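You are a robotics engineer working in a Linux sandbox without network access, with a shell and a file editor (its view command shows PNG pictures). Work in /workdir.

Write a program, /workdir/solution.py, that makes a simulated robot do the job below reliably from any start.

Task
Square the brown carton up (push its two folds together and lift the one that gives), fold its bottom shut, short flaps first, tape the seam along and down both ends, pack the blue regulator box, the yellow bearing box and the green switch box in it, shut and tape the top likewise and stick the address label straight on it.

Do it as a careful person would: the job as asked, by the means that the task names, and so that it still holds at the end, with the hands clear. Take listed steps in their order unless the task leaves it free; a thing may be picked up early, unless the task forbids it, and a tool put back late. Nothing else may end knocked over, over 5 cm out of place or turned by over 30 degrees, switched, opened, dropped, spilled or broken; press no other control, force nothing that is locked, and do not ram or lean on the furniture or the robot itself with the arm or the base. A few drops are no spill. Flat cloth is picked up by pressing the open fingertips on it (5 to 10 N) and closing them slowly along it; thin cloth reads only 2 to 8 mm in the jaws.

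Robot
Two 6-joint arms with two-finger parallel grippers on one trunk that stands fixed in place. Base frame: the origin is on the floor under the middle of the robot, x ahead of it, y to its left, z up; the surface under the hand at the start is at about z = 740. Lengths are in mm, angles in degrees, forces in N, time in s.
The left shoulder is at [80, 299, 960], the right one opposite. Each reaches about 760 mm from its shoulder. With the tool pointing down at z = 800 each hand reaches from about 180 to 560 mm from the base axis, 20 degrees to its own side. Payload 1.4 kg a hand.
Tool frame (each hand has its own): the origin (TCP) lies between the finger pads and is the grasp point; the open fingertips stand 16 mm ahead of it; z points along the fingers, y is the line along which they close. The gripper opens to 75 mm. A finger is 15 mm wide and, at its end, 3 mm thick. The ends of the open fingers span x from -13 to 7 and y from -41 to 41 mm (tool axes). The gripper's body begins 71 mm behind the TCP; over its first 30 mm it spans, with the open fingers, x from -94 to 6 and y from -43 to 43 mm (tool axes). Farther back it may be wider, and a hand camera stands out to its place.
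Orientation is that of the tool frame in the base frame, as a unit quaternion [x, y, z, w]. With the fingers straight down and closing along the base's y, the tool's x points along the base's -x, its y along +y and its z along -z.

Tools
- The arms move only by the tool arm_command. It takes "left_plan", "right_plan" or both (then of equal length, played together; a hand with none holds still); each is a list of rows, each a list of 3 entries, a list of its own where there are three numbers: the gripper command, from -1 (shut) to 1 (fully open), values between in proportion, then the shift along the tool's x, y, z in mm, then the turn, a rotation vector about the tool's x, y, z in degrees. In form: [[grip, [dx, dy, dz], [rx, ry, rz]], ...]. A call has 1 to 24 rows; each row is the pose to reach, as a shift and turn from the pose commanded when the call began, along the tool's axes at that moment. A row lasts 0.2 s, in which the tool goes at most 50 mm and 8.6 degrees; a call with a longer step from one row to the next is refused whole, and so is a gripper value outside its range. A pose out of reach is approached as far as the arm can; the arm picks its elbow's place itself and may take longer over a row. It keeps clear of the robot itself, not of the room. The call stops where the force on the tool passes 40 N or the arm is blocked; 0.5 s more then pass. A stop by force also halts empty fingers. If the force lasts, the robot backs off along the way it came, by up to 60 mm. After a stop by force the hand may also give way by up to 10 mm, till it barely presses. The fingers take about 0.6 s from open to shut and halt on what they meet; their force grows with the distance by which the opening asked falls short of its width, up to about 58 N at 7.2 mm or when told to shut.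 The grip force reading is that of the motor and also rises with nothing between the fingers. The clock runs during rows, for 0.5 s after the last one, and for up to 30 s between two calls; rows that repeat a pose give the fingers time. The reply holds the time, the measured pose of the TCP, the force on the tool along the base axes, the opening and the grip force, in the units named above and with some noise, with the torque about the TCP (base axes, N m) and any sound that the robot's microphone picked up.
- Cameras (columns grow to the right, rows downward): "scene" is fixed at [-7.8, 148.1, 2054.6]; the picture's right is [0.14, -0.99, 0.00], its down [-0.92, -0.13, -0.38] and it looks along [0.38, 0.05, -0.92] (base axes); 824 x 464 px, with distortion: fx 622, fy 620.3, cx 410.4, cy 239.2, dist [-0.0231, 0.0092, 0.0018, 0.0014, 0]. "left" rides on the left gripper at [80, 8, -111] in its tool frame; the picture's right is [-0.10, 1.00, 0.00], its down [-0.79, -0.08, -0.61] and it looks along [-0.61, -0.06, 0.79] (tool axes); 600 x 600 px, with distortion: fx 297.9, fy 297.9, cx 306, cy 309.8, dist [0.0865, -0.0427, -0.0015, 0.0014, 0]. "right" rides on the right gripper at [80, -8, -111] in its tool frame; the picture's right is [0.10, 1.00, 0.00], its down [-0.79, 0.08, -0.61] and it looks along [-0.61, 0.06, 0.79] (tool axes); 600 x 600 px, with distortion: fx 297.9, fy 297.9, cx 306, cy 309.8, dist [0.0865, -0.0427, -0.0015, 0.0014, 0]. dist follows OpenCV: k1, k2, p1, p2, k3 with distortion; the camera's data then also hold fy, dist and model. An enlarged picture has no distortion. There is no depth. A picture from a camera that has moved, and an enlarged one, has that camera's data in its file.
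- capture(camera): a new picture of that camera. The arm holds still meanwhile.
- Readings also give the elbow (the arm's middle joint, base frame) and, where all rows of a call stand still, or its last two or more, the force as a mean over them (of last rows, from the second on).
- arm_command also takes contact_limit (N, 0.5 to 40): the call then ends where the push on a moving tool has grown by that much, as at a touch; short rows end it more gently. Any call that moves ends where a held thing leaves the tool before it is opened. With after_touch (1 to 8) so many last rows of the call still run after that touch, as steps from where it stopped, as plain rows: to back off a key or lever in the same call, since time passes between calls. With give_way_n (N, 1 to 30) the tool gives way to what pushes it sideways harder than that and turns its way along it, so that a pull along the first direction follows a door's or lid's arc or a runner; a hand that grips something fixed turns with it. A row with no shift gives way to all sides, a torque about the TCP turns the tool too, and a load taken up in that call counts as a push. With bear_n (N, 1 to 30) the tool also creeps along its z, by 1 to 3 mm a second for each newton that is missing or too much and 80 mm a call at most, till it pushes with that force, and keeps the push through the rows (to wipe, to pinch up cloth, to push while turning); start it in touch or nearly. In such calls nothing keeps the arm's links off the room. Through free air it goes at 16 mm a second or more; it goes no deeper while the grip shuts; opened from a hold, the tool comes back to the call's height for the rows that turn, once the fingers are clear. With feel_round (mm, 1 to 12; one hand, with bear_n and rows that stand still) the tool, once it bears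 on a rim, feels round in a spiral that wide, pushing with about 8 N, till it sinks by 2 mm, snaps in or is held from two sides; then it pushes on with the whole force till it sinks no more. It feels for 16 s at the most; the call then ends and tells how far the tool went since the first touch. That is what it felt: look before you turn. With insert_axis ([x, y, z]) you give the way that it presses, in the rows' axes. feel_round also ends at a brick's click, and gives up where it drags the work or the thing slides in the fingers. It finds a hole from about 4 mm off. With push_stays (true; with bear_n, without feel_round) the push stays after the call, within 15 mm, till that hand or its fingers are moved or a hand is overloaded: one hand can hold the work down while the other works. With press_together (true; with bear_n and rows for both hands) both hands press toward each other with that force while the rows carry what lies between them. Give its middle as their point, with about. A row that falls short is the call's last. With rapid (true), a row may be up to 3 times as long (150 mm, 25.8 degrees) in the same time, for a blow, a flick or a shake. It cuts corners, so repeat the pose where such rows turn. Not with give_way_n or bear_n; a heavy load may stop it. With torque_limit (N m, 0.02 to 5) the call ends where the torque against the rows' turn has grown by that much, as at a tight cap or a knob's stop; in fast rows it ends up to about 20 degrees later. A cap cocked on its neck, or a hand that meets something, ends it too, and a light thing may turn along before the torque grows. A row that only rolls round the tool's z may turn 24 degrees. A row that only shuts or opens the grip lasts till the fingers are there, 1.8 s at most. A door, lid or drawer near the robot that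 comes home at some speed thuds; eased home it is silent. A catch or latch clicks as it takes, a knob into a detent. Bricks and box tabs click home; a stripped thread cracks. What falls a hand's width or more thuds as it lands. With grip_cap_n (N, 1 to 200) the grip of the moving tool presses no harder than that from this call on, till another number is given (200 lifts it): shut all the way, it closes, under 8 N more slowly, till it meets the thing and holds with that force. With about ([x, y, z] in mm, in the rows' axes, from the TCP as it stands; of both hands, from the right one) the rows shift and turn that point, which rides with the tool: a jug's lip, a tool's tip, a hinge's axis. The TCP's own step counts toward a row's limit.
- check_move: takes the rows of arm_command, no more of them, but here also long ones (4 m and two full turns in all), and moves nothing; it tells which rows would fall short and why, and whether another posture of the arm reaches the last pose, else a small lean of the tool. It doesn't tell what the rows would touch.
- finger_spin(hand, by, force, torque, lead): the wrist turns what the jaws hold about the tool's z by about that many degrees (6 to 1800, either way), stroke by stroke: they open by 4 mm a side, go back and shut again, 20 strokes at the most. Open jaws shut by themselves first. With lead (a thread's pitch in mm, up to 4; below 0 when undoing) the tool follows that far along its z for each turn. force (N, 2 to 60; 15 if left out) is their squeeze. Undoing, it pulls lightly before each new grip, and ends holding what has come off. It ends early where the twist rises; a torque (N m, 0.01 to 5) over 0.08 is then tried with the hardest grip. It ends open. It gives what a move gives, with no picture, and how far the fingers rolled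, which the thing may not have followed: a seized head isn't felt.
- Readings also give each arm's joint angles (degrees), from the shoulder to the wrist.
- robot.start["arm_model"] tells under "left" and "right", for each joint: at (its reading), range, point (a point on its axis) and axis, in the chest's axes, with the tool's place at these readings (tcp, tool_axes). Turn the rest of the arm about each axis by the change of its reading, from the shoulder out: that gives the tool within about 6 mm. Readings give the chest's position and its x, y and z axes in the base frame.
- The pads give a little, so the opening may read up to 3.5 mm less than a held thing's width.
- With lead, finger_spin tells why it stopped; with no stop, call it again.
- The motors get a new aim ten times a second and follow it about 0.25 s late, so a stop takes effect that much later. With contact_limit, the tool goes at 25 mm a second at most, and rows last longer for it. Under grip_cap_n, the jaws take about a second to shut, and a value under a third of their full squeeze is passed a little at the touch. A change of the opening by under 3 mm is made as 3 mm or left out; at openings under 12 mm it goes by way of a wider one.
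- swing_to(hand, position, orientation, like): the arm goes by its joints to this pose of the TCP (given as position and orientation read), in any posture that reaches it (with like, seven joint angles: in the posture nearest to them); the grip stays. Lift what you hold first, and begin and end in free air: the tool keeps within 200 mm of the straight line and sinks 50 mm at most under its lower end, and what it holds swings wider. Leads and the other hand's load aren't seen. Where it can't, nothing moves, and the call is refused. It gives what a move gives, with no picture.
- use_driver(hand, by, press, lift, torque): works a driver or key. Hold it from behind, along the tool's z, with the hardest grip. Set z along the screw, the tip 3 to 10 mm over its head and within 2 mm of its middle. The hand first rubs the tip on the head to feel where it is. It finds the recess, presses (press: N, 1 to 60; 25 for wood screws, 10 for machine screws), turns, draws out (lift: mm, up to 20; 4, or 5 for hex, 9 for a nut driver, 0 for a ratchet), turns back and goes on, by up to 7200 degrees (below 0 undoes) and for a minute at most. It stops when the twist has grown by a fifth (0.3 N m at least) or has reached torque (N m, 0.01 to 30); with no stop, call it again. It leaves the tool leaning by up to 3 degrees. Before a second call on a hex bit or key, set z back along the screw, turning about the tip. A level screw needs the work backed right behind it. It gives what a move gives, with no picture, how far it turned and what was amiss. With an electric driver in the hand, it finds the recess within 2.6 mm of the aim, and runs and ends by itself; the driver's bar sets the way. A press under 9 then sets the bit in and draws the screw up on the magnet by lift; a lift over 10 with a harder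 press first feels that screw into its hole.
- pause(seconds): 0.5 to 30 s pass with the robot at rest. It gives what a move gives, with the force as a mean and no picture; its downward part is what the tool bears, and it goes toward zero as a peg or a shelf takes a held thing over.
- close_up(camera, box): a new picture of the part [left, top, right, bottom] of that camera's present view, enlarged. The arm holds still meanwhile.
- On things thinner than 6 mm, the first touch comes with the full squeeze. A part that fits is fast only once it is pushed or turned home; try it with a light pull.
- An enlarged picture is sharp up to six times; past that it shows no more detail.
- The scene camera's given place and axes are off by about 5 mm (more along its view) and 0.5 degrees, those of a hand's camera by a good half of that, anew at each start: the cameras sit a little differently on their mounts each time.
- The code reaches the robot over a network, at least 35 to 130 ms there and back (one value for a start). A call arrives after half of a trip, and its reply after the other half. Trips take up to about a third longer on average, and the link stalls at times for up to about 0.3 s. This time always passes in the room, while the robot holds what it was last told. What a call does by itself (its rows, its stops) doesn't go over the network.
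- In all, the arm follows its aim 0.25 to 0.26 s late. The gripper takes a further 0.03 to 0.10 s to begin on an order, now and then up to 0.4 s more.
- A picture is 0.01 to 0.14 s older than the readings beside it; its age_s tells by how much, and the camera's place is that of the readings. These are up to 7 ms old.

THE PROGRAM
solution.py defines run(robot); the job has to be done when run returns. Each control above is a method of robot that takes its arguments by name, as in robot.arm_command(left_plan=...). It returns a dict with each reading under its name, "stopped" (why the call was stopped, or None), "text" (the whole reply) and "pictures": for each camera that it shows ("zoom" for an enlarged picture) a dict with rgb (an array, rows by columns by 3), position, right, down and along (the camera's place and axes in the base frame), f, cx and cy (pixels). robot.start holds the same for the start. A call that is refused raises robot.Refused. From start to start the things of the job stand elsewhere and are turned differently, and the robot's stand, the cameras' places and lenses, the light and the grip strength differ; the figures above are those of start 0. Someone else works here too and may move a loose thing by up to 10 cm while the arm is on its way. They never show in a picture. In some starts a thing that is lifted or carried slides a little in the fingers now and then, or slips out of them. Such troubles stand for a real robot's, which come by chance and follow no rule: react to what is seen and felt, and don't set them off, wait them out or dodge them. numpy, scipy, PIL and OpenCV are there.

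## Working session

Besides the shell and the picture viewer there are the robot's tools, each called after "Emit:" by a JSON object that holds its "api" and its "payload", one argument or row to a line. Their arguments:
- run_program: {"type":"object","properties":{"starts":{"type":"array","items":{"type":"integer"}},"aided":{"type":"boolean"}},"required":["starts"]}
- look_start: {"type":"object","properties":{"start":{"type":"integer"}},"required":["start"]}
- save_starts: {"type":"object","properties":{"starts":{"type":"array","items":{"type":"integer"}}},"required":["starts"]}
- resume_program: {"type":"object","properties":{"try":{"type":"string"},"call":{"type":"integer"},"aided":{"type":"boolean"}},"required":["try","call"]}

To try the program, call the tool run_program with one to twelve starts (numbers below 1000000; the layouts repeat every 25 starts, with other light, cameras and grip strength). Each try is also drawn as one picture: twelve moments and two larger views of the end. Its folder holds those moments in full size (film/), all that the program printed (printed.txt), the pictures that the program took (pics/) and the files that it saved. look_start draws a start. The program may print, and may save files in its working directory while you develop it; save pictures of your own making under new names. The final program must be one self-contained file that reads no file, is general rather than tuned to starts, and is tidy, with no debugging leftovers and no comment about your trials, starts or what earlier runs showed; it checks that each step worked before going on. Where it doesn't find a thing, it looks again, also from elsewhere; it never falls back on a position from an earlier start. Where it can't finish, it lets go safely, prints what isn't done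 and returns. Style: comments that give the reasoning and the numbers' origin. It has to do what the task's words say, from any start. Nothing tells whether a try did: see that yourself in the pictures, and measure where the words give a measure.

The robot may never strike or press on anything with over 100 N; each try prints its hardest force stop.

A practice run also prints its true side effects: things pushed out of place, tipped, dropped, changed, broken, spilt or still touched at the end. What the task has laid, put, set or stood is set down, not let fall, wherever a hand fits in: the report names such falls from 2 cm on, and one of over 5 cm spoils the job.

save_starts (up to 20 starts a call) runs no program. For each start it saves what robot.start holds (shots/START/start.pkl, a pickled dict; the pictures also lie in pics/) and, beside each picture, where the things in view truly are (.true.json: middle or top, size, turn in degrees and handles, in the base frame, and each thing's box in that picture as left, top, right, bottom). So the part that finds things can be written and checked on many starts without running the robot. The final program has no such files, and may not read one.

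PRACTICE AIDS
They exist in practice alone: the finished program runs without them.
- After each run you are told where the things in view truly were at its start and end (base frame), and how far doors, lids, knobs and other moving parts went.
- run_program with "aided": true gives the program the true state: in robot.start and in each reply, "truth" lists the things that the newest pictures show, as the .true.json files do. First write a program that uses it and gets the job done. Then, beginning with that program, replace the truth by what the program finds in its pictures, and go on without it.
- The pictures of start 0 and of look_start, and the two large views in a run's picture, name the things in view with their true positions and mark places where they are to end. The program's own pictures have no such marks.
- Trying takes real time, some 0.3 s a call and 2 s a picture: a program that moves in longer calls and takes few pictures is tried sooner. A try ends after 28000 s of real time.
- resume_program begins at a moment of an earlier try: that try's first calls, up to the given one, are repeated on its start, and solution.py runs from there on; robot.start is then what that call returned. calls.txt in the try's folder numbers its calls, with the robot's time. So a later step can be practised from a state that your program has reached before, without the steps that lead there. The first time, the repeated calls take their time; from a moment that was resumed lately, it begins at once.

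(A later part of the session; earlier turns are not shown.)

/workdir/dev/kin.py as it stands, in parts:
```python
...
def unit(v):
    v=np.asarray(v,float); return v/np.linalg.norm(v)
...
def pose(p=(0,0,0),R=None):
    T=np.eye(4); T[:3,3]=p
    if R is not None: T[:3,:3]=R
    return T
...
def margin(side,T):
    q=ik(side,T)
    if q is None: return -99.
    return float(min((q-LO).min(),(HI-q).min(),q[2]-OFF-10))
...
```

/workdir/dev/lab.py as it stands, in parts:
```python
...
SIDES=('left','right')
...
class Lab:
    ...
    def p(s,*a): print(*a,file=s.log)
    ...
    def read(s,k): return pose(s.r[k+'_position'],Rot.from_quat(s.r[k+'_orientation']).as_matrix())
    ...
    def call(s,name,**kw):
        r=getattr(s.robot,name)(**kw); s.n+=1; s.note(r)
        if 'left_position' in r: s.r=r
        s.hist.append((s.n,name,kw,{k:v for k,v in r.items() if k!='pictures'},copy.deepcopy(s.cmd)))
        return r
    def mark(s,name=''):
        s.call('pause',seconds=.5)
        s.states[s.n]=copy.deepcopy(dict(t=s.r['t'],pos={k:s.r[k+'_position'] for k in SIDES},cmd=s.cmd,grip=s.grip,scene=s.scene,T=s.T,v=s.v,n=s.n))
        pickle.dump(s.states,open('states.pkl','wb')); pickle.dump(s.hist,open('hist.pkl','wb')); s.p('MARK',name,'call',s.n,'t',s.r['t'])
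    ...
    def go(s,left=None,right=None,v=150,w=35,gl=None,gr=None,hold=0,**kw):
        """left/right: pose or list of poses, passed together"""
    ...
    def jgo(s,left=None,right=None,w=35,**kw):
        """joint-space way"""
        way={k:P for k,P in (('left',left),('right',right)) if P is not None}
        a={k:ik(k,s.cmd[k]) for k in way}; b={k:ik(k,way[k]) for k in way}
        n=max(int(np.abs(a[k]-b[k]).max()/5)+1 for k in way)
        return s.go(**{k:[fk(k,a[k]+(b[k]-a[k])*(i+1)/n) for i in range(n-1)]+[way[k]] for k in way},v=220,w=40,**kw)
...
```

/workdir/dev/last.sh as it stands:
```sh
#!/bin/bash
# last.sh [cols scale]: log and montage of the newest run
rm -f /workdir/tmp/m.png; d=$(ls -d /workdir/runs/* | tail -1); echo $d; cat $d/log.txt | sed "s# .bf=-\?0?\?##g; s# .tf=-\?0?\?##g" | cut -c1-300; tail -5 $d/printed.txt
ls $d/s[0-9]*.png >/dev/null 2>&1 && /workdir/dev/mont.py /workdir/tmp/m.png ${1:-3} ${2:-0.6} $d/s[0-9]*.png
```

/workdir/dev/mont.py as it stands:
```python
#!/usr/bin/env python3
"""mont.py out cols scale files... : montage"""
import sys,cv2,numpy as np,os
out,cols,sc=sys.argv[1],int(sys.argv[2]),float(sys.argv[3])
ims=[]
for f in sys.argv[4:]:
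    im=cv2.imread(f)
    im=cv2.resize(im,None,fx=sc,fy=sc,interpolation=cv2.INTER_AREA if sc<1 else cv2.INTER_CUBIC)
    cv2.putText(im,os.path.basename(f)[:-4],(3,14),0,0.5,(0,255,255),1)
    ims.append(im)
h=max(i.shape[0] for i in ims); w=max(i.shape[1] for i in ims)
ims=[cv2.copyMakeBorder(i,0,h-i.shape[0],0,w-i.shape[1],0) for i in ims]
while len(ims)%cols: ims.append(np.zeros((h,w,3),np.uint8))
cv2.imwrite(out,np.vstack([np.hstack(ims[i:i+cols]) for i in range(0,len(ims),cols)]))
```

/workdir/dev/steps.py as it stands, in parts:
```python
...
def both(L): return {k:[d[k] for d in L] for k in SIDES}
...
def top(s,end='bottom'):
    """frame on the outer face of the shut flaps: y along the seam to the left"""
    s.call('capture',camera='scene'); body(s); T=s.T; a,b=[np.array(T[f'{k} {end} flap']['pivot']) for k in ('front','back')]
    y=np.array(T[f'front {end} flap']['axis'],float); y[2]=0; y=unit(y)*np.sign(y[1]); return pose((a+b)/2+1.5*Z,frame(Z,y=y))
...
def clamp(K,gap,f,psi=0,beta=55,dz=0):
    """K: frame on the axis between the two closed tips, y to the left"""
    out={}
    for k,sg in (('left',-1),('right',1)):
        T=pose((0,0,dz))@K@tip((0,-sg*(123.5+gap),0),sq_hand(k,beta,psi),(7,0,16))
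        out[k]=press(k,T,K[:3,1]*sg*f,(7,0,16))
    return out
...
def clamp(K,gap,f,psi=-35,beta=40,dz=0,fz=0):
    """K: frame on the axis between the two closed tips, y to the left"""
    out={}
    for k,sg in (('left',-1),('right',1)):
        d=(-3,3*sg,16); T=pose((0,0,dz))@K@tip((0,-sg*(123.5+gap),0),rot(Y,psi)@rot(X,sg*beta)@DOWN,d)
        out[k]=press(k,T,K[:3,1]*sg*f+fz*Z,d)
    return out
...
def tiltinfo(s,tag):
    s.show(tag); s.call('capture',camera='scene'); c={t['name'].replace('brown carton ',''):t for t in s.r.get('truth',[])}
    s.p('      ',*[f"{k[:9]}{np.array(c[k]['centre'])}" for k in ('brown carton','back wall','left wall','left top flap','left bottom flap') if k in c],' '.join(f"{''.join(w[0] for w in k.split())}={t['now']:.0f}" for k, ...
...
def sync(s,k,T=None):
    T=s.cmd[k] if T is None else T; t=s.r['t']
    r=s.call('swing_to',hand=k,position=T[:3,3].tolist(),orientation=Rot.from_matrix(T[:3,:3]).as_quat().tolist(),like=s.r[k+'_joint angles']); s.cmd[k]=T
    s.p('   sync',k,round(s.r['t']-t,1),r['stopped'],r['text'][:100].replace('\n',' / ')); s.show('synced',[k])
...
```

```bash
cd /workdir; dev/last.sh 1 1.2
```

```text
/workdir/runs/053_start0
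resumed from /workdir/runs/050_start0/states.pkl 253
     body  brown c[496.0, -6.0, 876.0]90/94.0 bbf=90 fbf=90 lbf=90 rbf=90 btf=1 bw=90 lw=90 rw=90
   sync left 0.9 None t: 445.4 / left_position: [404.8, 147.5, 988.6] / left_orientation: [0.057, 0.945, -0.206, 0.246] / left_f
255 synced: l p[404.8 147.5 988.6] e[-1.  -0.5 -2.9] r[ 0.4  0.7 -0.2] F[ 3.2 -1.6  0.7] o0.0
   sync right 0.8 None t: 446.2 / left_position: [404.9, 147.7, 988.5] / left_orientation: [0.056, 0.946, -0.206, 0.246] / left_f
256 synced: r p[ 404.1 -167.2  987.6] e[-1.7  0.8 -3.9] r[-0.2  0.4  0.3] F[-1.5  1.1 -2.1] o0.0
259 clamped: l p[337.3 118.  874.4] e[-3.  10.  -8.2] r[2.3 1.3 1.6] F[-2.2  4.6  2.1] o0.0 | r p[ 357.1 -146.1  877.4] e[ 5.2 -8.6 -2.1] r[-1.9 -0.8 -1.7] F[ 1.8 -4.1 -0.4] o0.0
       brown car[496.  -7. 876.] back wall[322. -18. 876.] left wall[ 417. -134.  876.] left top [ 417. -134.  787.] left bott[414. -91. 923.] btf=1
261 -52,170: l p[339.  118.1 916.3] e[ -1.9  10.9 -13.3] r[2.5 1.4 1.5] F[ 0.   1.6 -2.5] o0.0 | r p[ 353.  -146.7  914.4] e[  0.3 -10.  -11.9] r[-2.4  0.4 -1.6] F[ 0.1 -3.2 -3.8] o0.0
       brown car[491. -10. 872.] back wall[324. -18. 918.] left wall[ 413. -135.  895.] left top [ 390. -137.  809.] left bott[424. -92. 940.] btf=1
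263 -40,188: l p[353.  118.6 938.4] e[ 0.7 10.9 -8.8] r[2.7 0.4 2. ] F[-4.1  5.3 -2.1] o0.0 | r p[ 365.4 -145.5  936.5] e[ 1.  -9.9 -7.8] r[-2.3 -0.4 -1.7] F[-4.1 -3.9 -1.2] o0.0
       brown car[492.  -9. 860.] back wall[341. -16. 945.] left wall[ 423. -135.  902.] left top [ 379. -137.  824.] left bott[443. -90. 943.] btf=1
265 10,185: l p[403.7 120.9 940.6] e[ 2.6 11.6 -3.2] r[ 2.5 -0.5  2.5] F[-5.   4.   1.1] o0.0 | r p[ 417.5 -142.   939.1] e[  3.9 -11.3  -2.3] r[-2.4 -1.1 -2.1] F[-4.3 -2.7  1. ] o0.0
       brown car[526.  -7. 835.] back wall[397. -14. 952.] left wall[ 469. -132.  893.] left top [ 408. -135.  827.] left bott[497. -87. 928.] btf=1
267 40,165: l p[434.7 122.4 919.4] e[ 4.  12.4 -4.3] r[ 2.6 -0.5  2.7] F[-4.9  3.1  0.7] o0.0 | r p[ 449.  -139.9  920.1] e[  5.8 -12.3  -1.4] r[-2.2 -1.2 -2.1] F[-2.8 -4.1  1.4] o0.0
       brown car[542.  -6. 815.] back wall[439. -11. 955.] left wall[ 498. -130.  885.] left top [ 425. -135.  832.] left bott[533. -85. 912.] btf=1
269 35,140: l p[432.8 121.8 898.4] e[ 8.  11.1  2. ] r[ 2.  -1.4  2.3] F[0.7 2.7 1.7] o0.0 | r p[ 448.8 -140.6  899.6] e[ 11.4 -11.7   5.3] r[-1.9 -2.4 -2.2] F[ 1.1 -2.5  1.4] o0.0
       brown car[476.  -9. 755.] back wall[486.  -9. 928.] left wall[ 490. -130.  841.] left top [ 400. -137.  846.] left bott[534. -84. 838.] btf=1 ftf=1
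272 lying: l p[397.7 140.2 849.3] e[4.5 0.8 4.9] r[-0.2 -0.5 -0.1] F[-0.4  0.5  1.6] o0.0 | r p[ 413.7 -161.9  845. ] e[2.4 0.3 0.6] r[0.2 0.1 0.1] F[ 4.5 -0.4 -1.4] o0.0
       brown car[464. -10. 742.] back wall[464.  -9. 915.] left wall[ 475. -131.  829.] left top [ 385. -139.  829.] left bott[518. -84. 829.] btf=1 ftf=1
274 clamped: l p[393.5 119.7 849. ] e[ 1.3 10.  -5. ] r[2.2 0.5 1.7] F[-2.7  3.  -0.5] o0.0 | r p[ 409.4 -142.9  845. ] e[  5.3 -10.6  -6.4] r[-2.1  0.  -1.8] F[ 1.7 -2.9 -0.9] o0.0
       brown car[464.  -9. 742.] back wall[464.  -9. 915.] left wall[ 474. -130.  829.] left top [ 384. -137.  829.] left bott[517. -83. 829.] btf=1 ftf=1 ltf=2
276 1,122: l p[393.2 119.6 867.4] e[ -0.   10.8 -13.8] r[2.6 1.2 1.9] F[ 0.2  3.3 -2.9] o0.0 | r p[ 405.9 -143.3  865.5] e[  0.8 -11.8 -12.9] r[-2.6  1.1 -1.8] F[ 0.6 -1.9 -0.9] o0.0
       brown car[443. -12. 751.] back wall[475.  -8. 922.] left wall[ 469. -131.  837.] left top [ 380. -137.  854.] left bott[511. -85. 828.] btf=1 ftf=1 ltf=2
278 10,137: l p[400.  120.4 881.2] e[ -1.8  11.3 -14.8] r[2.7 1.7 2. ] F[-1.4  2.8 -3.1] o0.0 | r p[ 415.1 -141.8  880. ] e[  1.2 -11.2 -13.4] r[-2.5  0.6 -1.9] F[-0.2 -2.4 -3.3] o0.0
       brown car[433. -11. 760.] back wall[492.  -6. 923.] left wall[ 474. -130.  841.] left top [ 390. -136.  872.] left bott[514. -82. 825.] btf=1 ftf=1 ltf=3
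280 45,132: l p[440.5 122.6 887.8] e[ 4.5 12.6 -3. ] r[ 2.8 -0.5  3. ] F[-5.4  4.   1.9] o0.0 | r p[ 454.2 -138.8  887.2] e[  5.9 -11.8  -1.4] r[-2.2 -1.2 -2.1] F[-7.2 -1.5  0.4] o0.0
       brown car[441. -12. 771.] back wall[541.  -3. 912.] left wall[ 502. -129.  842.] left top [ 429. -133.  894.] left bott[536. -82. 814.] btf=1 ftf=1 ltf=3
282 55,115: l p[446.6 123.5 867.2] e[ 0.7 13.4 -6.7] r[2.7 0.7 2.6] F[-3.5  3.2  1.4] o0.0 | r p[ 463.4 -138.2  870.1] e[  5.1 -12.2  -1.5] r[-2.1 -0.8 -2.1] F[-5.1 -3.5  1.4] o0.0
       brown car[446. -11. 773.] back wall[556.  -3. 908.] left wall[ 509. -128.  841.] left top [ 440. -132.  898.] left bott[542. -83. 811.] btf=1 ftf=1 ltf=2
284 40,97: l p[437.6 123.  854.9] e[ 7.5 12.3  1.3] r[ 2.  -0.6  2. ] F[0.2 4.1 2.8] o0.0 | r p[ 450.5 -139.9  852.3] e[  8.1 -11.5   1. ] r[-1.7 -0.8 -1.7] F[ 1.7 -1.7  1.2] o0.0
       brown car[446. -11. 773.] back wall[555.  -3. 908.] left wall[ 509. -129.  841.] left top [ 439. -132.  897.] left bott[542. -83. 811.] btf=1 ftf=1 ltf=2
286 9,97: l p[401.1 120.8 844.9] e[ 1.2 10.9 -9. ] r[1.9 1.1 1.3] F[ 4.6  2.6 -1. ] o0.0 | r p[ 415.3 -142.5  842.8] e[  3.4 -11.   -8.6] r[-1.9  0.8 -1.5] F[ 4.7 -2.6 -2.3] o0.0
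       brown car[436. -12. 752.] back wall[473.  -9. 922.] left wall[ 461. -132.  837.] left top [ 373. -136.  856.] left bott[504. -87. 827.] btf=1 ftf=1 ltf=1
289 end: l p[398.8 164.4 967.3] e[-0.9 -0.4 -7.1] r[0.2 0.5 0.3] F[-0.8 -1.  -1.7] o0.0 | r p[ 420.3 -183.8  968.5] e[-0.5  2.9 -5.9] r[-0.3  1.  -0. ] F[-0.6  1.1 -2.5] o0.0
       brown car[422. -13. 742.] back wall[422. -12. 915.] left wall[ 428. -134.  829.] left top [ 339. -138.  829.] left bott[473. -88. 829.] btf=1 ftf=1 ltf=1
MARK flipped call 291 t 472.1
blue regulator box {'name': 'blue regulator box', 'centre': [582.0, 418.0, 760.0], 'size': [75.0, 55.0, 40.0], 'yaw': 102.0, 'tilt': 0, 'foot_top_z': [740.0, 780.0]}
inside {'name': 'brown carton inside', 'top': [498.0, -8.0, 828.0], 'size': [228.0, 158.0], 'yaw': 93.0}
yellow bearing box {'name': 'yellow bearing box', 'centre': [358.0, 490.0, 755.0], 'size': [52.0, 52.0, 30.0], 'yaw': -133.0, 'tilt': 0, 'foot_top_z': [740.0, 770.0]}
green switch box {'name': 'green switch box', 'centre': [677.0, 339.0, 757.0], 'size': [70.0, 40.0, 34.0], 'yaw': 87.0, 'tilt': 0, 'foot_top_z': [740.0, 774.0]}
address label {'name': 'address label', 'centre': [690.0, -60.0, 815.0], 'size': [76.0, 114.0, 0.0], 'yaw': -90.0, 'tilt': 0, 'foot_top_z': [814.0, 816.0]}
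back bottom flap {'name': 'brown carton back bottom flap', 'centre': [472.0, -9.0, 872.0], 'handles': [[470.0, 30.0, 837.0]], 'moves': 'turns', 'axis': [-0.05, 1.0, 0.0], 'pivot': [472.0, -9.0, 915.0], 'now': 90.0, 'shut_open': [90.0, 0.0]}
back wall {'name': 'brown carton back wall', 'centre': [422.0, -12.0, 915.0], 'moves': 'turns', 'axis': [1.0, 0.05, 0.0], 'pivot': [415.0, 108.0, 913.0], 'now': 90.3, 'shut_open': [90.0, 0.0]}
left bottom flap {'name': 'brown carton left bottom flap', 'centre': [473.0, -88.0, 829.0], 'handles': [[471.0, -53.0, 856.0]], 'moves': 'turns', 'axis': [0.0, 0.0, 1.0], 'pivot': [475.0, -131.0, 829.0], 'now': 89.9, 'shut_open': [90.0, 0.0]}
front bottom flap {'name': 'brown carton front bottom flap', 'centre': [472.0, -10.0, 785.0], 'handles': [[474.0, -49.0, 820.0]], 'moves': 'turns', 'axis': [0.05, -1.0, 0.0], 'pivot': [472.0, -10.0, 742.0], 'now': 90.2, 'shut_open': [90.0, 0.0]}
left wall {'name': 'brown carton left wall', 'centre': [428.0, -134.0, 829.0], 'moves': 'turns', 'axis': [1.0, 0.05, 0.0], 'pivot': [428.0, -132.0, 914.0], 'now': 89.7, 'shut_open': [90.0, 0.0]}
back top flap {'name': 'brown carton back top flap', 'centre': [328.0, -17.0, 915.0], 'handles': [[293.0, -19.0, 914.0]], 'moves': 'turns', 'axis': [0.05, -1.0, 0.0], 'pivot': [371.0, -15.0, 915.0], 'now': 1.1, 'shut_open': [90.0, 0.0]}
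red tape gun {'name': 'red tape gun', 'centre': [428.0, -461.0, 769.0], 'size': [307.0, 125.0, 58.0], 'yaw': -92.0, 'tilt': 0, 'foot_top_z': [740.0, 798.0], 'handles': [[413.0, -367.0, 769.0]]}
left top flap {'name': 'brown carton left top flap', 'centre': [339.0, -138.0, 829.0], 'handles': [[304.0, -139.0, 829.0]], 'moves': 'turns', 'axis': [0.0, 0.0, -1.0], 'pivot': [382.0, -136.0, 829.0], 'now': 1.4, 'shut_open': [90.0, 0.0]}
front top flap {'name': 'brown carton front top flap', 'centre': [328.0, -18.0, 743.0], 'handles': [[293.0, -19.0, 743.0]], 'moves': 'turns', 'axis': [-0.05, 1.0, 0.0], 'pivot': [371.0, -15.0, 742.0], 'now': 1.2, 'shut_open': [90.0, 0.0]}
label feeder {'name': 'label feeder', 'centre': [716.0, -60.0, 777.0], 'size': [120.0, 118.0, 75.0], 'yaw': -90.0, 'tilt': 0, 'foot_top_z': [740.0, 815.0]}
orange work shirt {'name': 'orange work shirt', 'centre': [753.0, -508.0, 784.0], 'corners': [[677.0, -445.0, 801.0], [681.0, -598.0, 743.0], [900.0, -572.0, 747.0], [853.0, -423.0, 742.0]], 'top_z': 884.0, 'own_corners': [[761.0, -602.0, 743.0], [734.0, -497.0, 742.0], [881.0, -588.0, 752.0], [693.
leaflet {'name': 'leaflet', 'centre': [834.0, 250.0, 873.0], 'size': [420.0, 193.0, 265.0], 'yaw': -90.0, 'tilt': 0, 'foot_top_z': [740.0, 1005.0]}
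brown carton {'name': 'brown carton', 'centre': [422.0, -13.0, 742.0], 'size': [240.0, 101.0, 4.0], 'yaw': 93.0, 'tilt': 0, 'foot_top_z': [740.0, 743.0]}
right bottom flap {'name': 'brown carton right bottom flap', 'centre': [464.0, 69.0, 829.0], 'handles': [[466.0, 34.0, 802.0]], 'moves': 'turns', 'axis': [0.0, 0.0, -1.0], 'pivot': [462.0, 112.0, 828.0], 'now': 89.9, 'shut_open': [90.0, 0.0]}
right wall {'name': 'brown carton right wall', 'centre': [415.0, 109.0, 829.0], 'moves': 'turns', 'axis': [1.0, 0.05, 0.0], 'pivot': [415.0, 107.0, 743.0], 'now': 89.7, 'shut_open': [90.0, 0.0]}
right top flap {'name': 'brown carton right top flap', 'centre': [326.0, 104.0, 828.0], 'handles': [[291.0, 102.0, 828.0]], 'moves': 'turns', 'axis': [0.0, 0.0, 1.0], 'pivot': [369.0, 107.0, 828.0], 'now': 0.5, 'shut_open': [90.0, 0.0]}
boxed table fan {'name': 'boxed table fan', 'centre': [505.0, 725.0, 820.0], 'size': [280.0, 420.0, 160.0], 'yaw': -90.0, 'tilt': 0, 'foot_top_z': [740.0, 900.0]}
MARK clear call 294 t 475.8
```

```bash
cd /workdir
cat >> dev/steps.py <<'E'
def flip(s,S,f=4.5,beta=40):
    B=pose(np.r_[S[:2,3],740],S[:3,:3])
    def c(x,z,psi,gap=0,f=f,w=0,dz=0): return clamp(B@pose((x,0,z)),gap,f,psi=psi,beta=beta,dz=dz,fz=w)
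    s.jgo(**c(-52,125,-45,30,0,dz=100),gl=-1,gr=-1); s.go(**c(-52,125,-48,15,0))
    s.go(**both([c(-52,125,-48,0,0),c(-52,125,-48)]),v=50); tiltinfo(s,'clamped')
    for x,z,psi,w in ((-55,180,-25,.8),(-55,205,-12,1.2),(-20,180,-12,.8),(5,160,-12,.5),(5,138,-12,0)):
        s.go(**c(x,z,psi,w=w),v=60); tiltinfo(s,f'{x},{z}')
    s.go(**c(5,138,-12,15,0),v=80); s.go(**c(-29,90,-45,15,0)); tiltinfo(s,'lying')
    s.go(**both([c(-29,90,-45,0,0),c(-29,90,-45)]),v=50); tiltinfo(s,'clamped')
    for x,z,psi,w in ((-29,125,-22,.8),(-29,150,-8,1.2),(0,132,-8,.8),(30,113,-8,.5),(40,95,-8,0),(2,95,-8,0)):
        s.go(**c(x,z,psi,w=w),v=60); tiltinfo(s,f'{x},{z}')
    s.go(**c(2,95,-8,25,0),v=80); s.go(**c(2,95,-20,40,0,dz=130))
E
cat > dev/t_box.py <<'E'
from steps import *
import json
for st in range(25):
    T={t['name']:t for f in glob.glob(f'/workdir/shots/{st}/**/*.true.json',recursive=True) for t in (lambda j:j if isinstance(j,list) else j['things'])(json.load(open(f)))}
    out=[]
    for n in ('blue regulator box','yellow bearing box','green switch box'):
        if n not in T: out.append('   --   '); continue
        t=T[n]; c=np.array(t['centre']); best=None
        for side in SIDES:
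          for cr in (0,10,20,30,40):
            for tl in (0,10,-10,20,-20,30,-30,40,-40,50,-50):
              for q in range(0,360,90 if n[0]=='y' else 180):
                for sg in (1,-1):
                    P=pose(c+8*Z,rot(Z,t['yaw']+q)@rot(X,sg*cr)@rot(Y,tl)@DOWN)
                    if margin(side,P)>5:
                        k=(cr,abs(tl),side[0])
                        best=k if best is None or k<best else best
            if best and best[0]<=cr: break
        out.append(f"{c[:2].astype(int)} r{np.hypot(c[0]-60,c[1]-300):.0f} {best}")
    print(st,*out,sep=' | ')
E
cd dev; ls ../shots/0 ../shots/0/pics; python t_box.py
```

```text
../shots/0:
pics
start.pkl

../shots/0/pics:
000_left.json
000_left.png
000_left.true.json
000_right.json
000_right.png
000_right.true.json
000_scene.json
000_scene.png
000_scene.true.json
0 | [582 418] r535 (10, 0, 'l') | [358 490] r353 (0, 0, 'l') | [677 339] r618 (30, 0, 'l')
1 | [467 409] r421 (0, 0, 'l') | [567 297] r507 (0, 0, 'l') | [505 523] r498 (0, 0, 'l')
2 | [379 483] r368 (0, 0, 'l') | [663 393] r610 (0, 30, 'l') | [616 486] r586 (0, 40, 'l')
3 | [434 361] r379 (0, 0, 'l') | [611 244] r554 (0, 20, 'l') | [613 419] r566 (10, 0, 'l')
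4 | [514 395] r464 (0, 0, 'l') | [368 415] r329 (0, 0, 'l') | [628 382] r574 (0, 30, 'l')
5 | [516 361] r460 (0, 0, 'l') | [360 398] r316 (0, 0, 'l') | [626 281] r566 (0, 20, 'l')
6 | [288 390] r245 (0, 0, 'l') | [583 482] r554 (0, 20, 'l') | [434 479] r415 (0, 0, 'l')
7 | [384 498] r380 (0, 0, 'l') | [699 312] r639 (0, 40, 'l') | [715 176] r667 (0, 50, 'l')
8 | [488 485] r466 (0, 0, 'l') | [688 211] r634 (0, 40, 'l') | [622 488] r593 (0, 40, 'l')
9 | [307 490] r312 (0, 0, 'l') | [430 336] r372 (0, 0, 'l') | [608 316] r548 (0, 20, 'l')
10 | [449 550] r462 (0, 0, 'l') | [328 417] r292 (0, 0, 'l') | [583 416] r536 (0, 20, 'l')
11 | [662 455] r622 (0, 50, 'l') | [572 426] r527 (0, 0, 'l') | [678 338] r619 (0, 40, 'l')
12 | [617 525] r601 (0, 50, 'l') | [675 432] r629 (0, 40, 'l') | [410 519] r413 (0, 0, 'l')
13 | [299 330] r241 (0, 0, 'l') | [342 458] r323 (0, 0, 'l') | [424 339] r366 (0, 0, 'l')
14 | [294 389] r250 (0, 0, 'l') | [452 474] r429 (0, 0, 'l') | [540 398] r490 (0, 10, 'l')
15 | [413 441] r380 (0, 0, 'l') | [657 326] r598 (0, 30, 'l') | [611 522] r594 (0, 40, 'l')
16 | [698 502] r669 (0, 50, 'l') | [546 391] r494 (0, 0, 'l') | [712 397] r659 (30, 10, 'l')
17 | [553 502] r533 (0, 20, 'l') | [620 359] r563 (0, 20, 'l') | [710 410] r659 (40, 0, 'l')
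18 | [560  21] r573 (0, 30, 'l') | [ 629 -133] r715 (0, 30, 'r') | [689 -35] r713 (40, 0, 'r')
19 | [438 477] r417 (0, 0, 'l') | [539 416] r493 (0, 0, 'l') | [656 438] r612 (0, 30, 'l')
20 | [323 453] r304 (0, 0, 'l') | [486 378] r433 (0, 0, 'l') | [597 474] r564 (0, 20, 'l')
21 | [385 535] r401 (0, 0, 'l') | [634 413] r585 (0, 30, 'l') | [631 235] r575 (10, 0, 'l')
22 | [451 342] r393 (0, 0, 'l') | [476 521] r471 (0, 0, 'l') | [633 328] r574 (0, 30, 'l')
23 | [408 494] r398 (0, 0, 'l') | [472 391] r422 (0, 0, 'l') | [538 320] r478 (0, 0, 'l')
24 | [536 518] r524 (0, 10, 'l') | [525 385] r473 (0, 0, 'l') | [692 131] r654 (30, 0, 'l')
```

Emit:
{"api": "resume_program", "payload": {
  "try": "050_start0",
  "call": 253,
  "aided": true
}}

```text
start 0: the program ran to its end; ended at 478 s after 41 calls; force stops 0; side effects: none; picture: runs/054_start0/film.png
truly, at the start (base frame, mm): blue regulator box middle [582.0, 418.0, 760.0], turned 102.0 degrees; brown carton inside top [410.0, 175.0, 828.0], turned -90.0 degrees; yellow bearing box middle [358.0, 490.0, 755.0], turned -133.0 degrees; green switch box middle [677.0, 339.0, 757.0], turned 87.0 degrees; address label middle [690.0, -60.0, 815.0], turned -90.0 degrees; brown carton back bottom flap middle [361.0, 5.0, 752.0], turned to 0.0 degrees (shut 90.0, open 0.0); brown carton back wall middle [455.0, 5.0, 752.0], turned to 178.0 degrees (shut 90.0, open 0.0); brown carton left bottom flap middle [365.0, 210.0, 749.0], turned to 0.0 degrees (shut 90.0, open 0.0); brown carton front bottom flap middle [361.0, 175.0, 742.0], turned to 0.0 degrees (shut 90.0, open 0.0); brown carton left wall middle [455.0, 210.0, 749.0], turned to 2.0 degrees (shut 90.0, open 0.0); brown carton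 back top flap middle [549.0, 5.0, 752.0], turned to 0.0 degrees (shut 90.0, open 0.0); red tape gun middle [499.0, -246.0, 769.0], turned 10.0 degrees; brown carton left top flap middle [545.0, 210.0, 749.0], turned to 0.0 degrees (shut 90.0, open 0.0); brown carton front top flap middle [549.0, 175.0, 742.0], turned to 0.0 degrees (shut 90.0, open 0.0)
truly, at the end (base frame, mm): brown carton middle [310.0, -24.0, 742.0], turned 92.0 degrees; blue regulator box middle [582.0, 418.0, 760.0], turned 102.0 degrees; yellow bearing box middle [358.0, 490.0, 755.0], turned -133.0 degrees; green switch box middle [677.0, 339.0, 757.0], turned 87.0 degrees; address label middle [690.0, -60.0, 815.0], turned -90.0 degrees; brown carton left wall middle [314.0, -146.0, 829.0], turned to 89.7 degrees (shut 90.0, open 0.0); brown carton left top flap middle [224.0, -149.0, 829.0], turned to -0.0 degrees (shut 90.0, open 0.0); brown carton left bottom flap middle [359.0, -101.0, 829.0], turned to 90.0 degrees (shut 90.0, open 0.0); brown carton back wall middle [310.0, -24.0, 915.0], turned to 90.3 degrees (shut 90.0, open 0.0); brown carton right wall middle [306.0, 98.0, 829.0], turned to 89.7 degrees (shut 90.0, open 0.0); brown carton back top flap middle [216.0, -27.0, 915.0], turned to 1.1 degrees (shut 90.0, open 0.0); brown carton back bottom flap middle [361.0, -22.0, 872.0], turned to 90.1 degrees (shut 90.0, open 0.0); brown carton right top flap middle [216.0, 95.0, 828.0], turned to 0.5 degrees (shut 90.0, open 0.0); red tape gun middle [428.0, -461.0, 769.0], turned -92.0 degrees; brown carton right bottom flap middle [354.0, 56.0, 829.0], turned to 90.0 degrees (shut 90.0, open 0.0); brown carton front bottom flap middle [361.0, -23.0, 785.0], turned to 90.2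 degrees (shut 90.0, open 0.0)
truly, parts that move: brown carton back bottom flap turns from 90 (shut) to 0 (open) degrees: 0 at the start, 0 to 90.1 on the way, 90.1 at the end; brown carton back wall turns from 90 (shut) to 0 (open) degrees: 178 at the start, 90.3 to 178 on the way, 90.3 at the end; brown carton left bottom flap turns from 90 (shut) to 0 (open) degrees: 0 at the start, 0 to 90 on the way, 90 at the end; brown carton front bottom flap turns from 90 (shut) to 0 (open) degrees: 0 at the start, 0 to 90.2 on the way, 90.2 at the end; brown carton left wall turns from 90 (shut) to 0 (open) degrees: 2 at the start, 2 to 89.7 on the way, 89.7 at the end; brown carton back top flap turns from 90 (shut) to 0 (open) degrees: 0 at the start, 0 to 1.1 on the way, 1.1 at the end; brown carton left top flap turns from 90 (shut) to 0 (open) degrees: 0 at the start, 0 to 0 on the way, -0 at the end; brown carton front top flap turns from 90 (shut) to 0 (open) degrees: 0 at the start, 0 to 0.5 on the way, 0.4 at the end
```

```bash
cd /workdir; dev/last.sh 1 1.2 | grep -v "{'name" | cut -c1-190
```

```text
/workdir/runs/054_start0
resumed from /workdir/runs/050_start0/states.pkl 253
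     body  brown c[496.0, -6.0, 876.0]90/94.0 bbf=90 fbf=90 lbf=90 rbf=90 btf=1 bw=90 lw=90 rw=90
   sync left 0.9 None t: 445.4 / left_position: [404.8, 147.5, 988.6] / left_orientation: [0.057, 0.945, -0.206, 0.246] / left_f
255 synced: l p[404.8 147.5 988.6] e[-1.  -0.5 -2.9] r[ 0.4  0.7 -0.2] F[ 3.2 -1.6  0.7] o0.0
   sync right 0.8 None t: 446.2 / left_position: [404.9, 147.7, 988.5] / left_orientation: [0.056, 0.946, -0.206, 0.246] / left_f
256 synced: r p[ 404.1 -167.2  987.6] e[-1.7  0.8 -3.9] r[-0.2  0.4  0.3] F[-1.5  1.1 -2.1] o0.0
259 clamped: l p[335.5 117.8 872. ] e[-1.3 10.6 -8.4] r[2.2 1.2 2.1] F[-5.6  3.6 -0.3] o0.0 | r p[ 353.9 -146.1  873.8] e[ 5.6 -8.4 -1.9] r[-1.7 -0.2 -2.2] F[ 2.9 -4.4 -0.1] o0.0
       brown car[496.  -7. 876.] back wall[323. -18. 876.] left wall[ 417. -134.  876.] left top [ 417. -134.  787.] left bott[415. -91. 923.] btf=1
261 -55,180: l p[340.8 117.6 931.7] e[ 1.4 10.8 -9.3] r[3.  0.  1.5] F[-2.4  3.2 -2.3] o0.0 | r p[ 353.9 -147.1  929.6] e[  2.7 -10.7  -8.5] r[-3.2 -0.6 -1.4] F[-3.2 -2.9 -3.8] o0.0
       brown car[485. -10. 863.] back wall[330. -18. 941.] left wall[ 414. -136.  902.] left top [ 373. -138.  821.] left bott[433. -91. 943.] btf=1
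263 -55,205: l p[339.9 118.3 956.5] e[ -1.7  11.4 -11. ] r[3.2 0.2 1.3] F[-4.4  3.  -2.7] o0.0 | r p[ 354.2 -146.5  957. ] e[  0.3 -10.9  -8.8] r[-3.3 -0.6 -0.9] F[-5.9 -2.5 -3.6] o0.0
       brown car[318. -20. 786.] back wall[358. -16. 955.] left wall[ 344. -139.  872.] left top [ 257. -143.  893.] left bott[387. -94. 860.] btf=1
265 -20,180: l p[371.  109.2 940.1] e[-4.7  0.7 -0.9] r[0.5 0.4 0.1] F[-4.3 -0.3 -1. ] o0.0 | r p[ 385.6 -135.9  939.7] e[-2.7 -3.1  0. ] r[-0.5  0.1 -0.1] F[-4.3 -0.4  0.3] o0.0
       brown car[313. -22. 742.] back wall[313. -22. 915.] left wall[ 319. -144.  829.] left top [ 229. -148.  829.] left bott[363. -99. 829.] btf=1
267 5,160: l p[396.9 108.7 919.8] e[-3.1 -1.  -0.1] r[0.2 0.6 0.3] F[-4.2 -0.4 -0.2] o0.0 | r p[ 410.5 -132.9  918.5] e[-2.3 -2.1 -0.2] r[-0.3  0.3 -0.2] F[-4.7 -0.3  0.6] o0.0
       brown car[313. -22. 742.] back wall[313. -22. 915.] left wall[ 319. -144.  829.] left top [ 229. -148.  829.] left bott[363. -99. 829.] btf=1
269 5,138: l p[400.4 108.4 901.4] e[ 0.8 -2.1  5.3] r[-0.1 -0.5 -0.3] F[ 2.9 -0.1  2. ] o0.0 | r p[ 413.8 -132.8  898.9] e[ 1.3 -1.2  4. ] r[ 0.1 -0.6 -0.2] F[-4.9  1.2  0.5] o0.0
       brown car[313. -22. 742.] back wall[313. -22. 915.] left wall[ 319. -144.  829.] left top [ 229. -148.  829.] left bott[363. -99. 829.] btf=1
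272 lying: l p[363.1 138.8 837.8] e[1.5 1.3 2.6] r[-0.6  0.2  0.3] F[0.6 1.  2. ] o0.0 | r p[ 379.5 -164.1  832.8] e[-0.2  0.  -2.4] r[0.1 0.2 0.1] F[ 3.3  0.4 -3.2] o0.0
       brown car[313. -22. 742.] back wall[313. -22. 915.] left wall[ 319. -144.  829.] left top [ 229. -148.  829.] left bott[363. -99. 829.] btf=1
274 clamped: l p[358.6 111.2 841.9] e[-1.7  3.1 -3.5] r[0.8 0.5 0.6] F[-0.5  1.5 -0.9] o0.0 | r p[ 371.9 -138.7  837.5] e[ 0.3 -3.3 -3.9] r[-0.7  0.4 -0.6] F[ 1.1 -0.9 -2.5] o0.0
       brown car[313. -21. 742.] back wall[313. -21. 915.] left wall[ 318. -143.  829.] left top [ 228. -147.  829.] left bott[363. -98. 829.] btf=1
276 -29,125: l p[365.5 107.1 886. ] e[-0.6 -0.5 -0.1] r[ 0.5 -1.1 -0.2] F[-2.5 -0.2 -0.4] o0.0 | r p[ 376.8 -133.9  884.6] e[-0.9 -0.1  1.1] r[-0.5 -0.2 -0.1] F[-5.4  0.2  0.5] o0.0
       brown car[310. -24. 742.] back wall[310. -24. 915.] left wall[ 314. -146.  829.] left top [ 224. -149.  829.] left bott[ 359. -101.  829.] btf=1
278 -29,150: l p[366.5 107.7 911.3] e[-2.   0.  -1.4] r[ 0.2 -0.4 -0.3] F[-3.7 -0.7  0.6] o0.0 | r p[ 378.6 -132.8  911.9] e[-2.2  0.2  0.6] r[-0.2 -0.4  0.1] F[-5.   1.1 -1.6] o0.0
       brown car[310. -24. 742.] back wall[310. -24. 915.] left wall[ 314. -146.  829.] left top [ 224. -149.  829.] left bott[ 359. -101.  829.] btf=1
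280 0,132: l p[392.  107.6 893.5] e[-4.6 -1.5  0.2] r[ 0.3  0.4 -0. ] F[-4.4 -0.2  0.5] o0.0 | r p[ 406.7 -129.9  893.3] e[-2.5  0.8  1.2] r[-0.1 -0.   0.1] F[-6.9  1.5  0.7] o0.0
       brown car[310. -24. 742.] back wall[310. -24. 915.] left wall[ 314. -146.  829.] left top [ 224. -149.  829.] left bott[ 359. -101.  829.] btf=1
282 30,113: l p[422.1 109.1 874.2] e[-3.7 -1.2  0.9] r[0.3 0.1 0.1] F[-7.5  0.5  1. ] o0.0 | r p[ 436.7 -125.8  874.5] e[-1.9  2.4  2.3] r[ 0.1 -0.3  0.1] F[-5.5 -0.2  1.6] o0.0
       brown car[310. -24. 742.] back wall[310. -24. 915.] left wall[ 314. -146.  829.] left top [ 224. -149.  829.] left bott[ 359. -101.  829.] btf=1
284 40,95: l p[430.8 109.9 856.4] e[-4.3 -1.4  3. ] r[ 0.1  0.2 -0. ] F[-6.1  0.   0.9] o0.0 | r p[ 445.5 -126.9  855.7] e[-2.6  1.   3.4] r[ 0.1 -0.   0.1] F[-8.   0.2  1. ] o0.0
       brown car[310. -24. 742.] back wall[310. -24. 915.] left wall[ 314. -146.  829.] left top [ 224. -149.  829.] left bott[ 359. -101.  829.] btf=1
286 2,95: l p[397.3 112.1 850.8] e[-0.7  1.7 -2.7] r[-0.   0.4 -0.1] F[ 3.4  1.1 -1.8] o0.0 | r p[ 410.1 -131.2  848.7] e[-0.6  0.6 -3.6] r[0.  0.7 0.3] F[ 4.6 -0.4 -0.8] o0.0
       brown car[310. -24. 742.] back wall[310. -24. 915.] left wall[ 314. -146.  829.] left top [ 224. -149.  829.] left bott[ 359. -101.  829.] btf=1
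289 end: l p[391.7 162.2 968. ] e[-2.4 -2.3 -5.7] r[-0.2  0.9 -0.2] F[-0.6 -1.1 -2. ] o0.0 | r p[ 414.8 -184.   967.9] e[-0.4  3.  -5.8] r[-0.2  1.1  0.1] F[ 1.   0.6 -2.7] o0.0
       brown car[310. -24. 742.] back wall[310. -24. 915.] left wall[ 314. -146.  829.] left top [ 224. -149.  829.] left bott[ 359. -101.  829.] btf=1
MARK flipped call 291 t 474.1
MARK clear call 294 t 477.6
```

```bash
cd /workdir; cat >> dev/steps.py <<'E'
def tiltinfo(s,tag):
    s.call('capture',camera='scene'); c={t['name'].replace('brown carton ',''):t for t in s.r.get('truth',[])}
    try:
        a,b=np.array(c['brown carton']['centre']),np.array(c['back wall']['centre']); m=(a+b)/2; d=unit(a-b); d=d if d[2]<-.1 or (abs(d[2])<=.1 and (d[0]>0)==(m[2]>820)) else -d
        t=np.degrees(np.arctan2(-d[2],d[0])); y=s.v['B'][:3,1]; u=np.cross(d,y)
        P=[at(s.read(k),(-3,0,16))-m for k in SIDES]
        s.p(s.n,tag,'angle',round(t),'centre',m,'P',*[np.array([p@d,p@u+137]) for p in P],'tipz',[round(at(s.read(k),(-3,0,16))[2]-740) for k in SIDES],' '.join(f"{''.join(w[0] for w in k.split())}={t['now']:.0f}" for k,t in sorted(c.items()) if 'now' in t and 'top' in k and abs(t['now'])>2))
    except KeyError: s.p(s.n,tag,'hidden')
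def flip(s,S,f=10,beta=40):
    B=pose(np.r_[S[:2,3],740],S[:3,:3]); s.v['B']=B
    def c(x,z,psi,gap=0,f=f,w=0,dz=0): return clamp(B@pose((x,0,z)),gap,f,psi=psi,beta=beta,dz=dz,fz=w)
    s.jgo(**c(-45,135,-45,30,0,dz=100),gl=-1,gr=-1); s.go(**c(-45,135,-48,15,0))
    s.go(**both([c(-45,135,-48,0,0),c(-45,135,-48,0,3),c(-45,135,-48)]),v=50); tiltinfo(s,'clamped')
    for x,z,psi,w in ((-45,180,-25,.8),(-45,208,-12,1.2),(-45,208,-12,1.2),(-20,180,-12,.8),(5,160,-12,.5),(5,133,-12,0)):
        s.go(**c(x,z,psi,w=w),v=60); tiltinfo(s,f'{x},{z}')
    s.go(**c(5,133,-12,15,0),v=80); s.go(**c(-34,90,-45,15,0)); tiltinfo(s,'lying')
    s.go(**both([c(-34,90,-45,0,0),c(-34,90,-45,0,3),c(-34,90,-45)]),v=50); tiltinfo(s,'clamped')
    for x,z,psi,w in ((-34,125,-22,.8),(-34,145,0,1.2),(-34,145,0,1.2),(0,128,0,.8),(30,110,0,.5),(40,92,0,0),(2,92,-8,0)):
        s.go(**c(x,z,psi,w=w),v=60); tiltinfo(s,f'{x},{z}')
    s.go(**c(2,92,-8,25,0),v=80); s.go(**c(2,95,-20,40,0,dz=130))
E
cat > solution.py <<'E'
import sys; sys.path.insert(0,'/workdir/dev')
from steps import *
def run(robot):
    s=Lab(robot); S=top(s); sync(s,'left'); sync(s,'right')
    flip(s,S); tiltinfo(s,'end'); s.mark('flipped')
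E
```

```text
(no output)
```

Emit:
{"api": "resume_program", "payload": {
  "try": "050_start0",
  "call": 253,
  "aided": true
}}

```text
start 0: the program ran to its end; ended at 478 s after 42 calls; force stops 0; side effects: none; picture: runs/055_start0/film.png
truly, at the start (base frame, mm): blue regulator box middle [582.0, 418.0, 760.0], turned 102.0 degrees; brown carton inside top [410.0, 175.0, 828.0], turned -90.0 degrees; yellow bearing box middle [358.0, 490.0, 755.0], turned -133.0 degrees; green switch box middle [677.0, 339.0, 757.0], turned 87.0 degrees; address label middle [690.0, -60.0, 815.0], turned -90.0 degrees; brown carton back bottom flap middle [361.0, 5.0, 752.0], turned to 0.0 degrees (shut 90.0, open 0.0); brown carton back wall middle [455.0, 5.0, 752.0], turned to 178.0 degrees (shut 90.0, open 0.0); brown carton left bottom flap middle [365.0, 210.0, 749.0], turned to 0.0 degrees (shut 90.0, open 0.0); brown carton front bottom flap middle [361.0, 175.0, 742.0], turned to 0.0 degrees (shut 90.0, open 0.0); brown carton left wall middle [455.0, 210.0, 749.0], turned to 2.0 degrees (shut 90.0, open 0.0); brown carton back top flap middle [549.0, 5.0, 752.0], turned to 0.0 degrees (shut 90.0, open 0.0); red tape gun middle [499.0, -246.0, 769.0], turned 10.0 degrees; brown carton left top flap middle [545.0, 210.0, 749.0], turned to 0.0 degrees (shut 90.0, open 0.0); brown carton front top flap middle [549.0, 175.0, 742.0], turned to 0.0 degrees (shut 90.0, open 0.0)
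truly, at the end (base frame, mm): brown carton middle [308.0, -16.0, 792.0], turned 91.0 degrees; blue regulator box middle [582.0, 418.0, 760.0], turned 102.0 degrees; brown carton inside top [395.0, -14.0, 748.0], turned 91.0 degrees; yellow bearing box middle [358.0, 490.0, 755.0], turned -133.0 degrees; green switch box middle [677.0, 339.0, 757.0], turned 87.0 degrees; address label middle [690.0, -60.0, 815.0], turned -90.0 degrees; brown carton left top flap middle [398.0, -136.0, 882.0], turned to -0.0 degrees (shut 90.0, open 0.0); brown carton right top flap middle [391.0, 108.0, 882.0], turned to -0.0 degrees (shut 90.0, open 0.0); brown carton left wall middle [398.0, -136.0, 792.0], turned to 89.7 degrees (shut 90.0, open 0.0); brown carton right wall middle [392.0, 108.0, 792.0], turned to 89.7 degrees (shut 90.0, open 0.0); brown carton back top flap middle [481.0, -11.0, 886.0], turned to 1.1 degrees (shut 90.0, open 0.0); brown carton front top flap middle [308.0, -16.0, 886.0], turned to 0.2 degrees (shut 90.0, open 0.0); brown carton left bottom flap middle [397.0, -92.0, 746.0], turned to 89.9 degrees (shut 90.0, open 0.0); brown carton right bottom flap middle [393.0, 65.0, 746.0], turned to 89.9 degrees (shut 90.0, open 0.0); brown carton back wall middle [482.0, -11.0, 792.0], turned to 90.3 degrees (shut 90.0, open 0.0); brown carton back bottom flap middle [438.0, -12.0, 742.0], turned to 90.0 degrees (shut 90.0, open 0.0)
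truly, parts that move: brown carton back bottom flap turns from 90 (shut) to 0 (open) degrees: 0 at the start, 0 to 90.1 on the way, 90 at the end; brown carton back wall turns from 90 (shut) to 0 (open) degrees: 178 at the start, 90.3 to 178 on the way, 90.3 at the end; brown carton left bottom flap turns from 90 (shut) to 0 (open) degrees: 0 at the start, 0 to 90 on the way, 89.9 at the end; brown carton front bottom flap turns from 90 (shut) to 0 (open) degrees: 0 at the start, 0 to 90.2 on the way, 90.2 at the end; brown carton left wall turns from 90 (shut) to 0 (open) degrees: 2 at the start, 2 to 89.7 on the way, 89.7 at the end; brown carton back top flap turns from 90 (shut) to 0 (open) degrees: 0 at the start, 0 to 1.1 on the way, 1.1 at the end; brown carton left top flap turns from 90 (shut) to 0 (open) degrees: 0 at the start, 0 to 0 on the way, -0 at the end; brown carton front top flap turns from 90 (shut) to 0 (open) degrees: 0 at the start, 0 to 0.2 on the way, 0.2 at the end
```

```bash
cd /workdir; dev/last.sh 1 1.2 | grep -v "{'name" | cut -c1-190 | tail -22
```

```text
   sync left 0.9 None t: 445.4 / left_position: [406.3, 148.1, 989.8] / left_orientation: [0.057, 0.945, -0.204, 0.251] / left_f
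255 synced: l p[406.3 148.1 989.8] e[ 0.5  0.1 -1.7] r[0.6 0.2 0. ] F[-1.5 -1.  -1.1] o0.0
   sync right 0.8 None t: 446.2 / left_position: [406.4, 148.3, 989.9] / left_orientation: [0.058, 0.944, -0.204, 0.252] / left_f
256 synced: r p[ 404.8 -167.   987.8] e[-1.   1.  -3.7] r[-0.2  0.1  0.3] F[-1.7  1.1 -2.3] o0.0
260 clamped angle 0 centre [409.  -12.5 877. ] P [-48.1 136.1] [-46.  138.8] tipz [136, 139] 
262 -45,180 angle 24 centre [407.5 -14.5 902. ] P [-49.4 139. ] [-45.7 135.7] tipz [182, 180] 
264 -45,208 angle 92 centre [356.5 -16.  897. ] P [-52.8 143.9] [-52.5 138.7] tipz [210, 209] 
266 -45,208 angle 92 centre [357. -16. 897.] P [-52.9 143.8] [-52.8 138.8] tipz [210, 209] 
268 -20,180 angle 93 centre [378.  -14.5 868. ] P [-52.7 143.2] [-52.4 139.5] tipz [180, 181] 
270 5,160 angle 87 centre [410.  -14.5 848. ] P [-53.2 139.3] [-51.9 141.5] tipz [159, 162] 
272 5,133 angle 90 centre [412.  -13.5 828.5] P [-53.3 140.7] [-50.5 140.5] tipz [141, 140] 
275 lying angle 90 centre [411.  -13.5 828.5] P [ -2.6 103.9] [  2.2 103.1] tipz [90, 87] 
277 clamped angle 90 centre [412. -12. 829.] P [-2.3 98. ] [-1.3 99.8] tipz [91, 90] 
279 -34,125 angle 96 centre [409.  -15.5 834.5] P [-32.8 101.7] [-27.6  97.9] tipz [129, 127] 
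281 -34,145 angle 114 centre [397.5 -16.5 847. ] P [-34.  100.2] [-22.1  98.6] tipz [147, 148] 
283 -34,145 angle 114 centre [397.5 -16.5 847. ] P [-34.1 100.3] [-22.   98.6] tipz [147, 148] 
285 0,128 angle 126 centre [422.5 -16.  841.5] P [-22.3 102.8] [-22.7 103.6] tipz [138, 140] 
287 30,110 angle 141 centre [447. -14. 835.] P [-10.4 111. ] [-11.3 114.5] tipz [121, 120] 
289 40,92 angle 168 centre [442.5 -13.5 810. ] P [ -8.3 112.8] [-14.2 112.4] tipz [95, 97] 
291 2,92 angle 172 centre [401.  -13.5 803.5] P [ -8.7 111.4] [-16.3 110.2] tipz [90, 92] 
294 end angle -180 centre [395.  -13.5 792. ] P [ -9.4 -29.2] [-22.4 -27.4] tipz [218, 216] 
MARK flipped call 295 t 477.7
```

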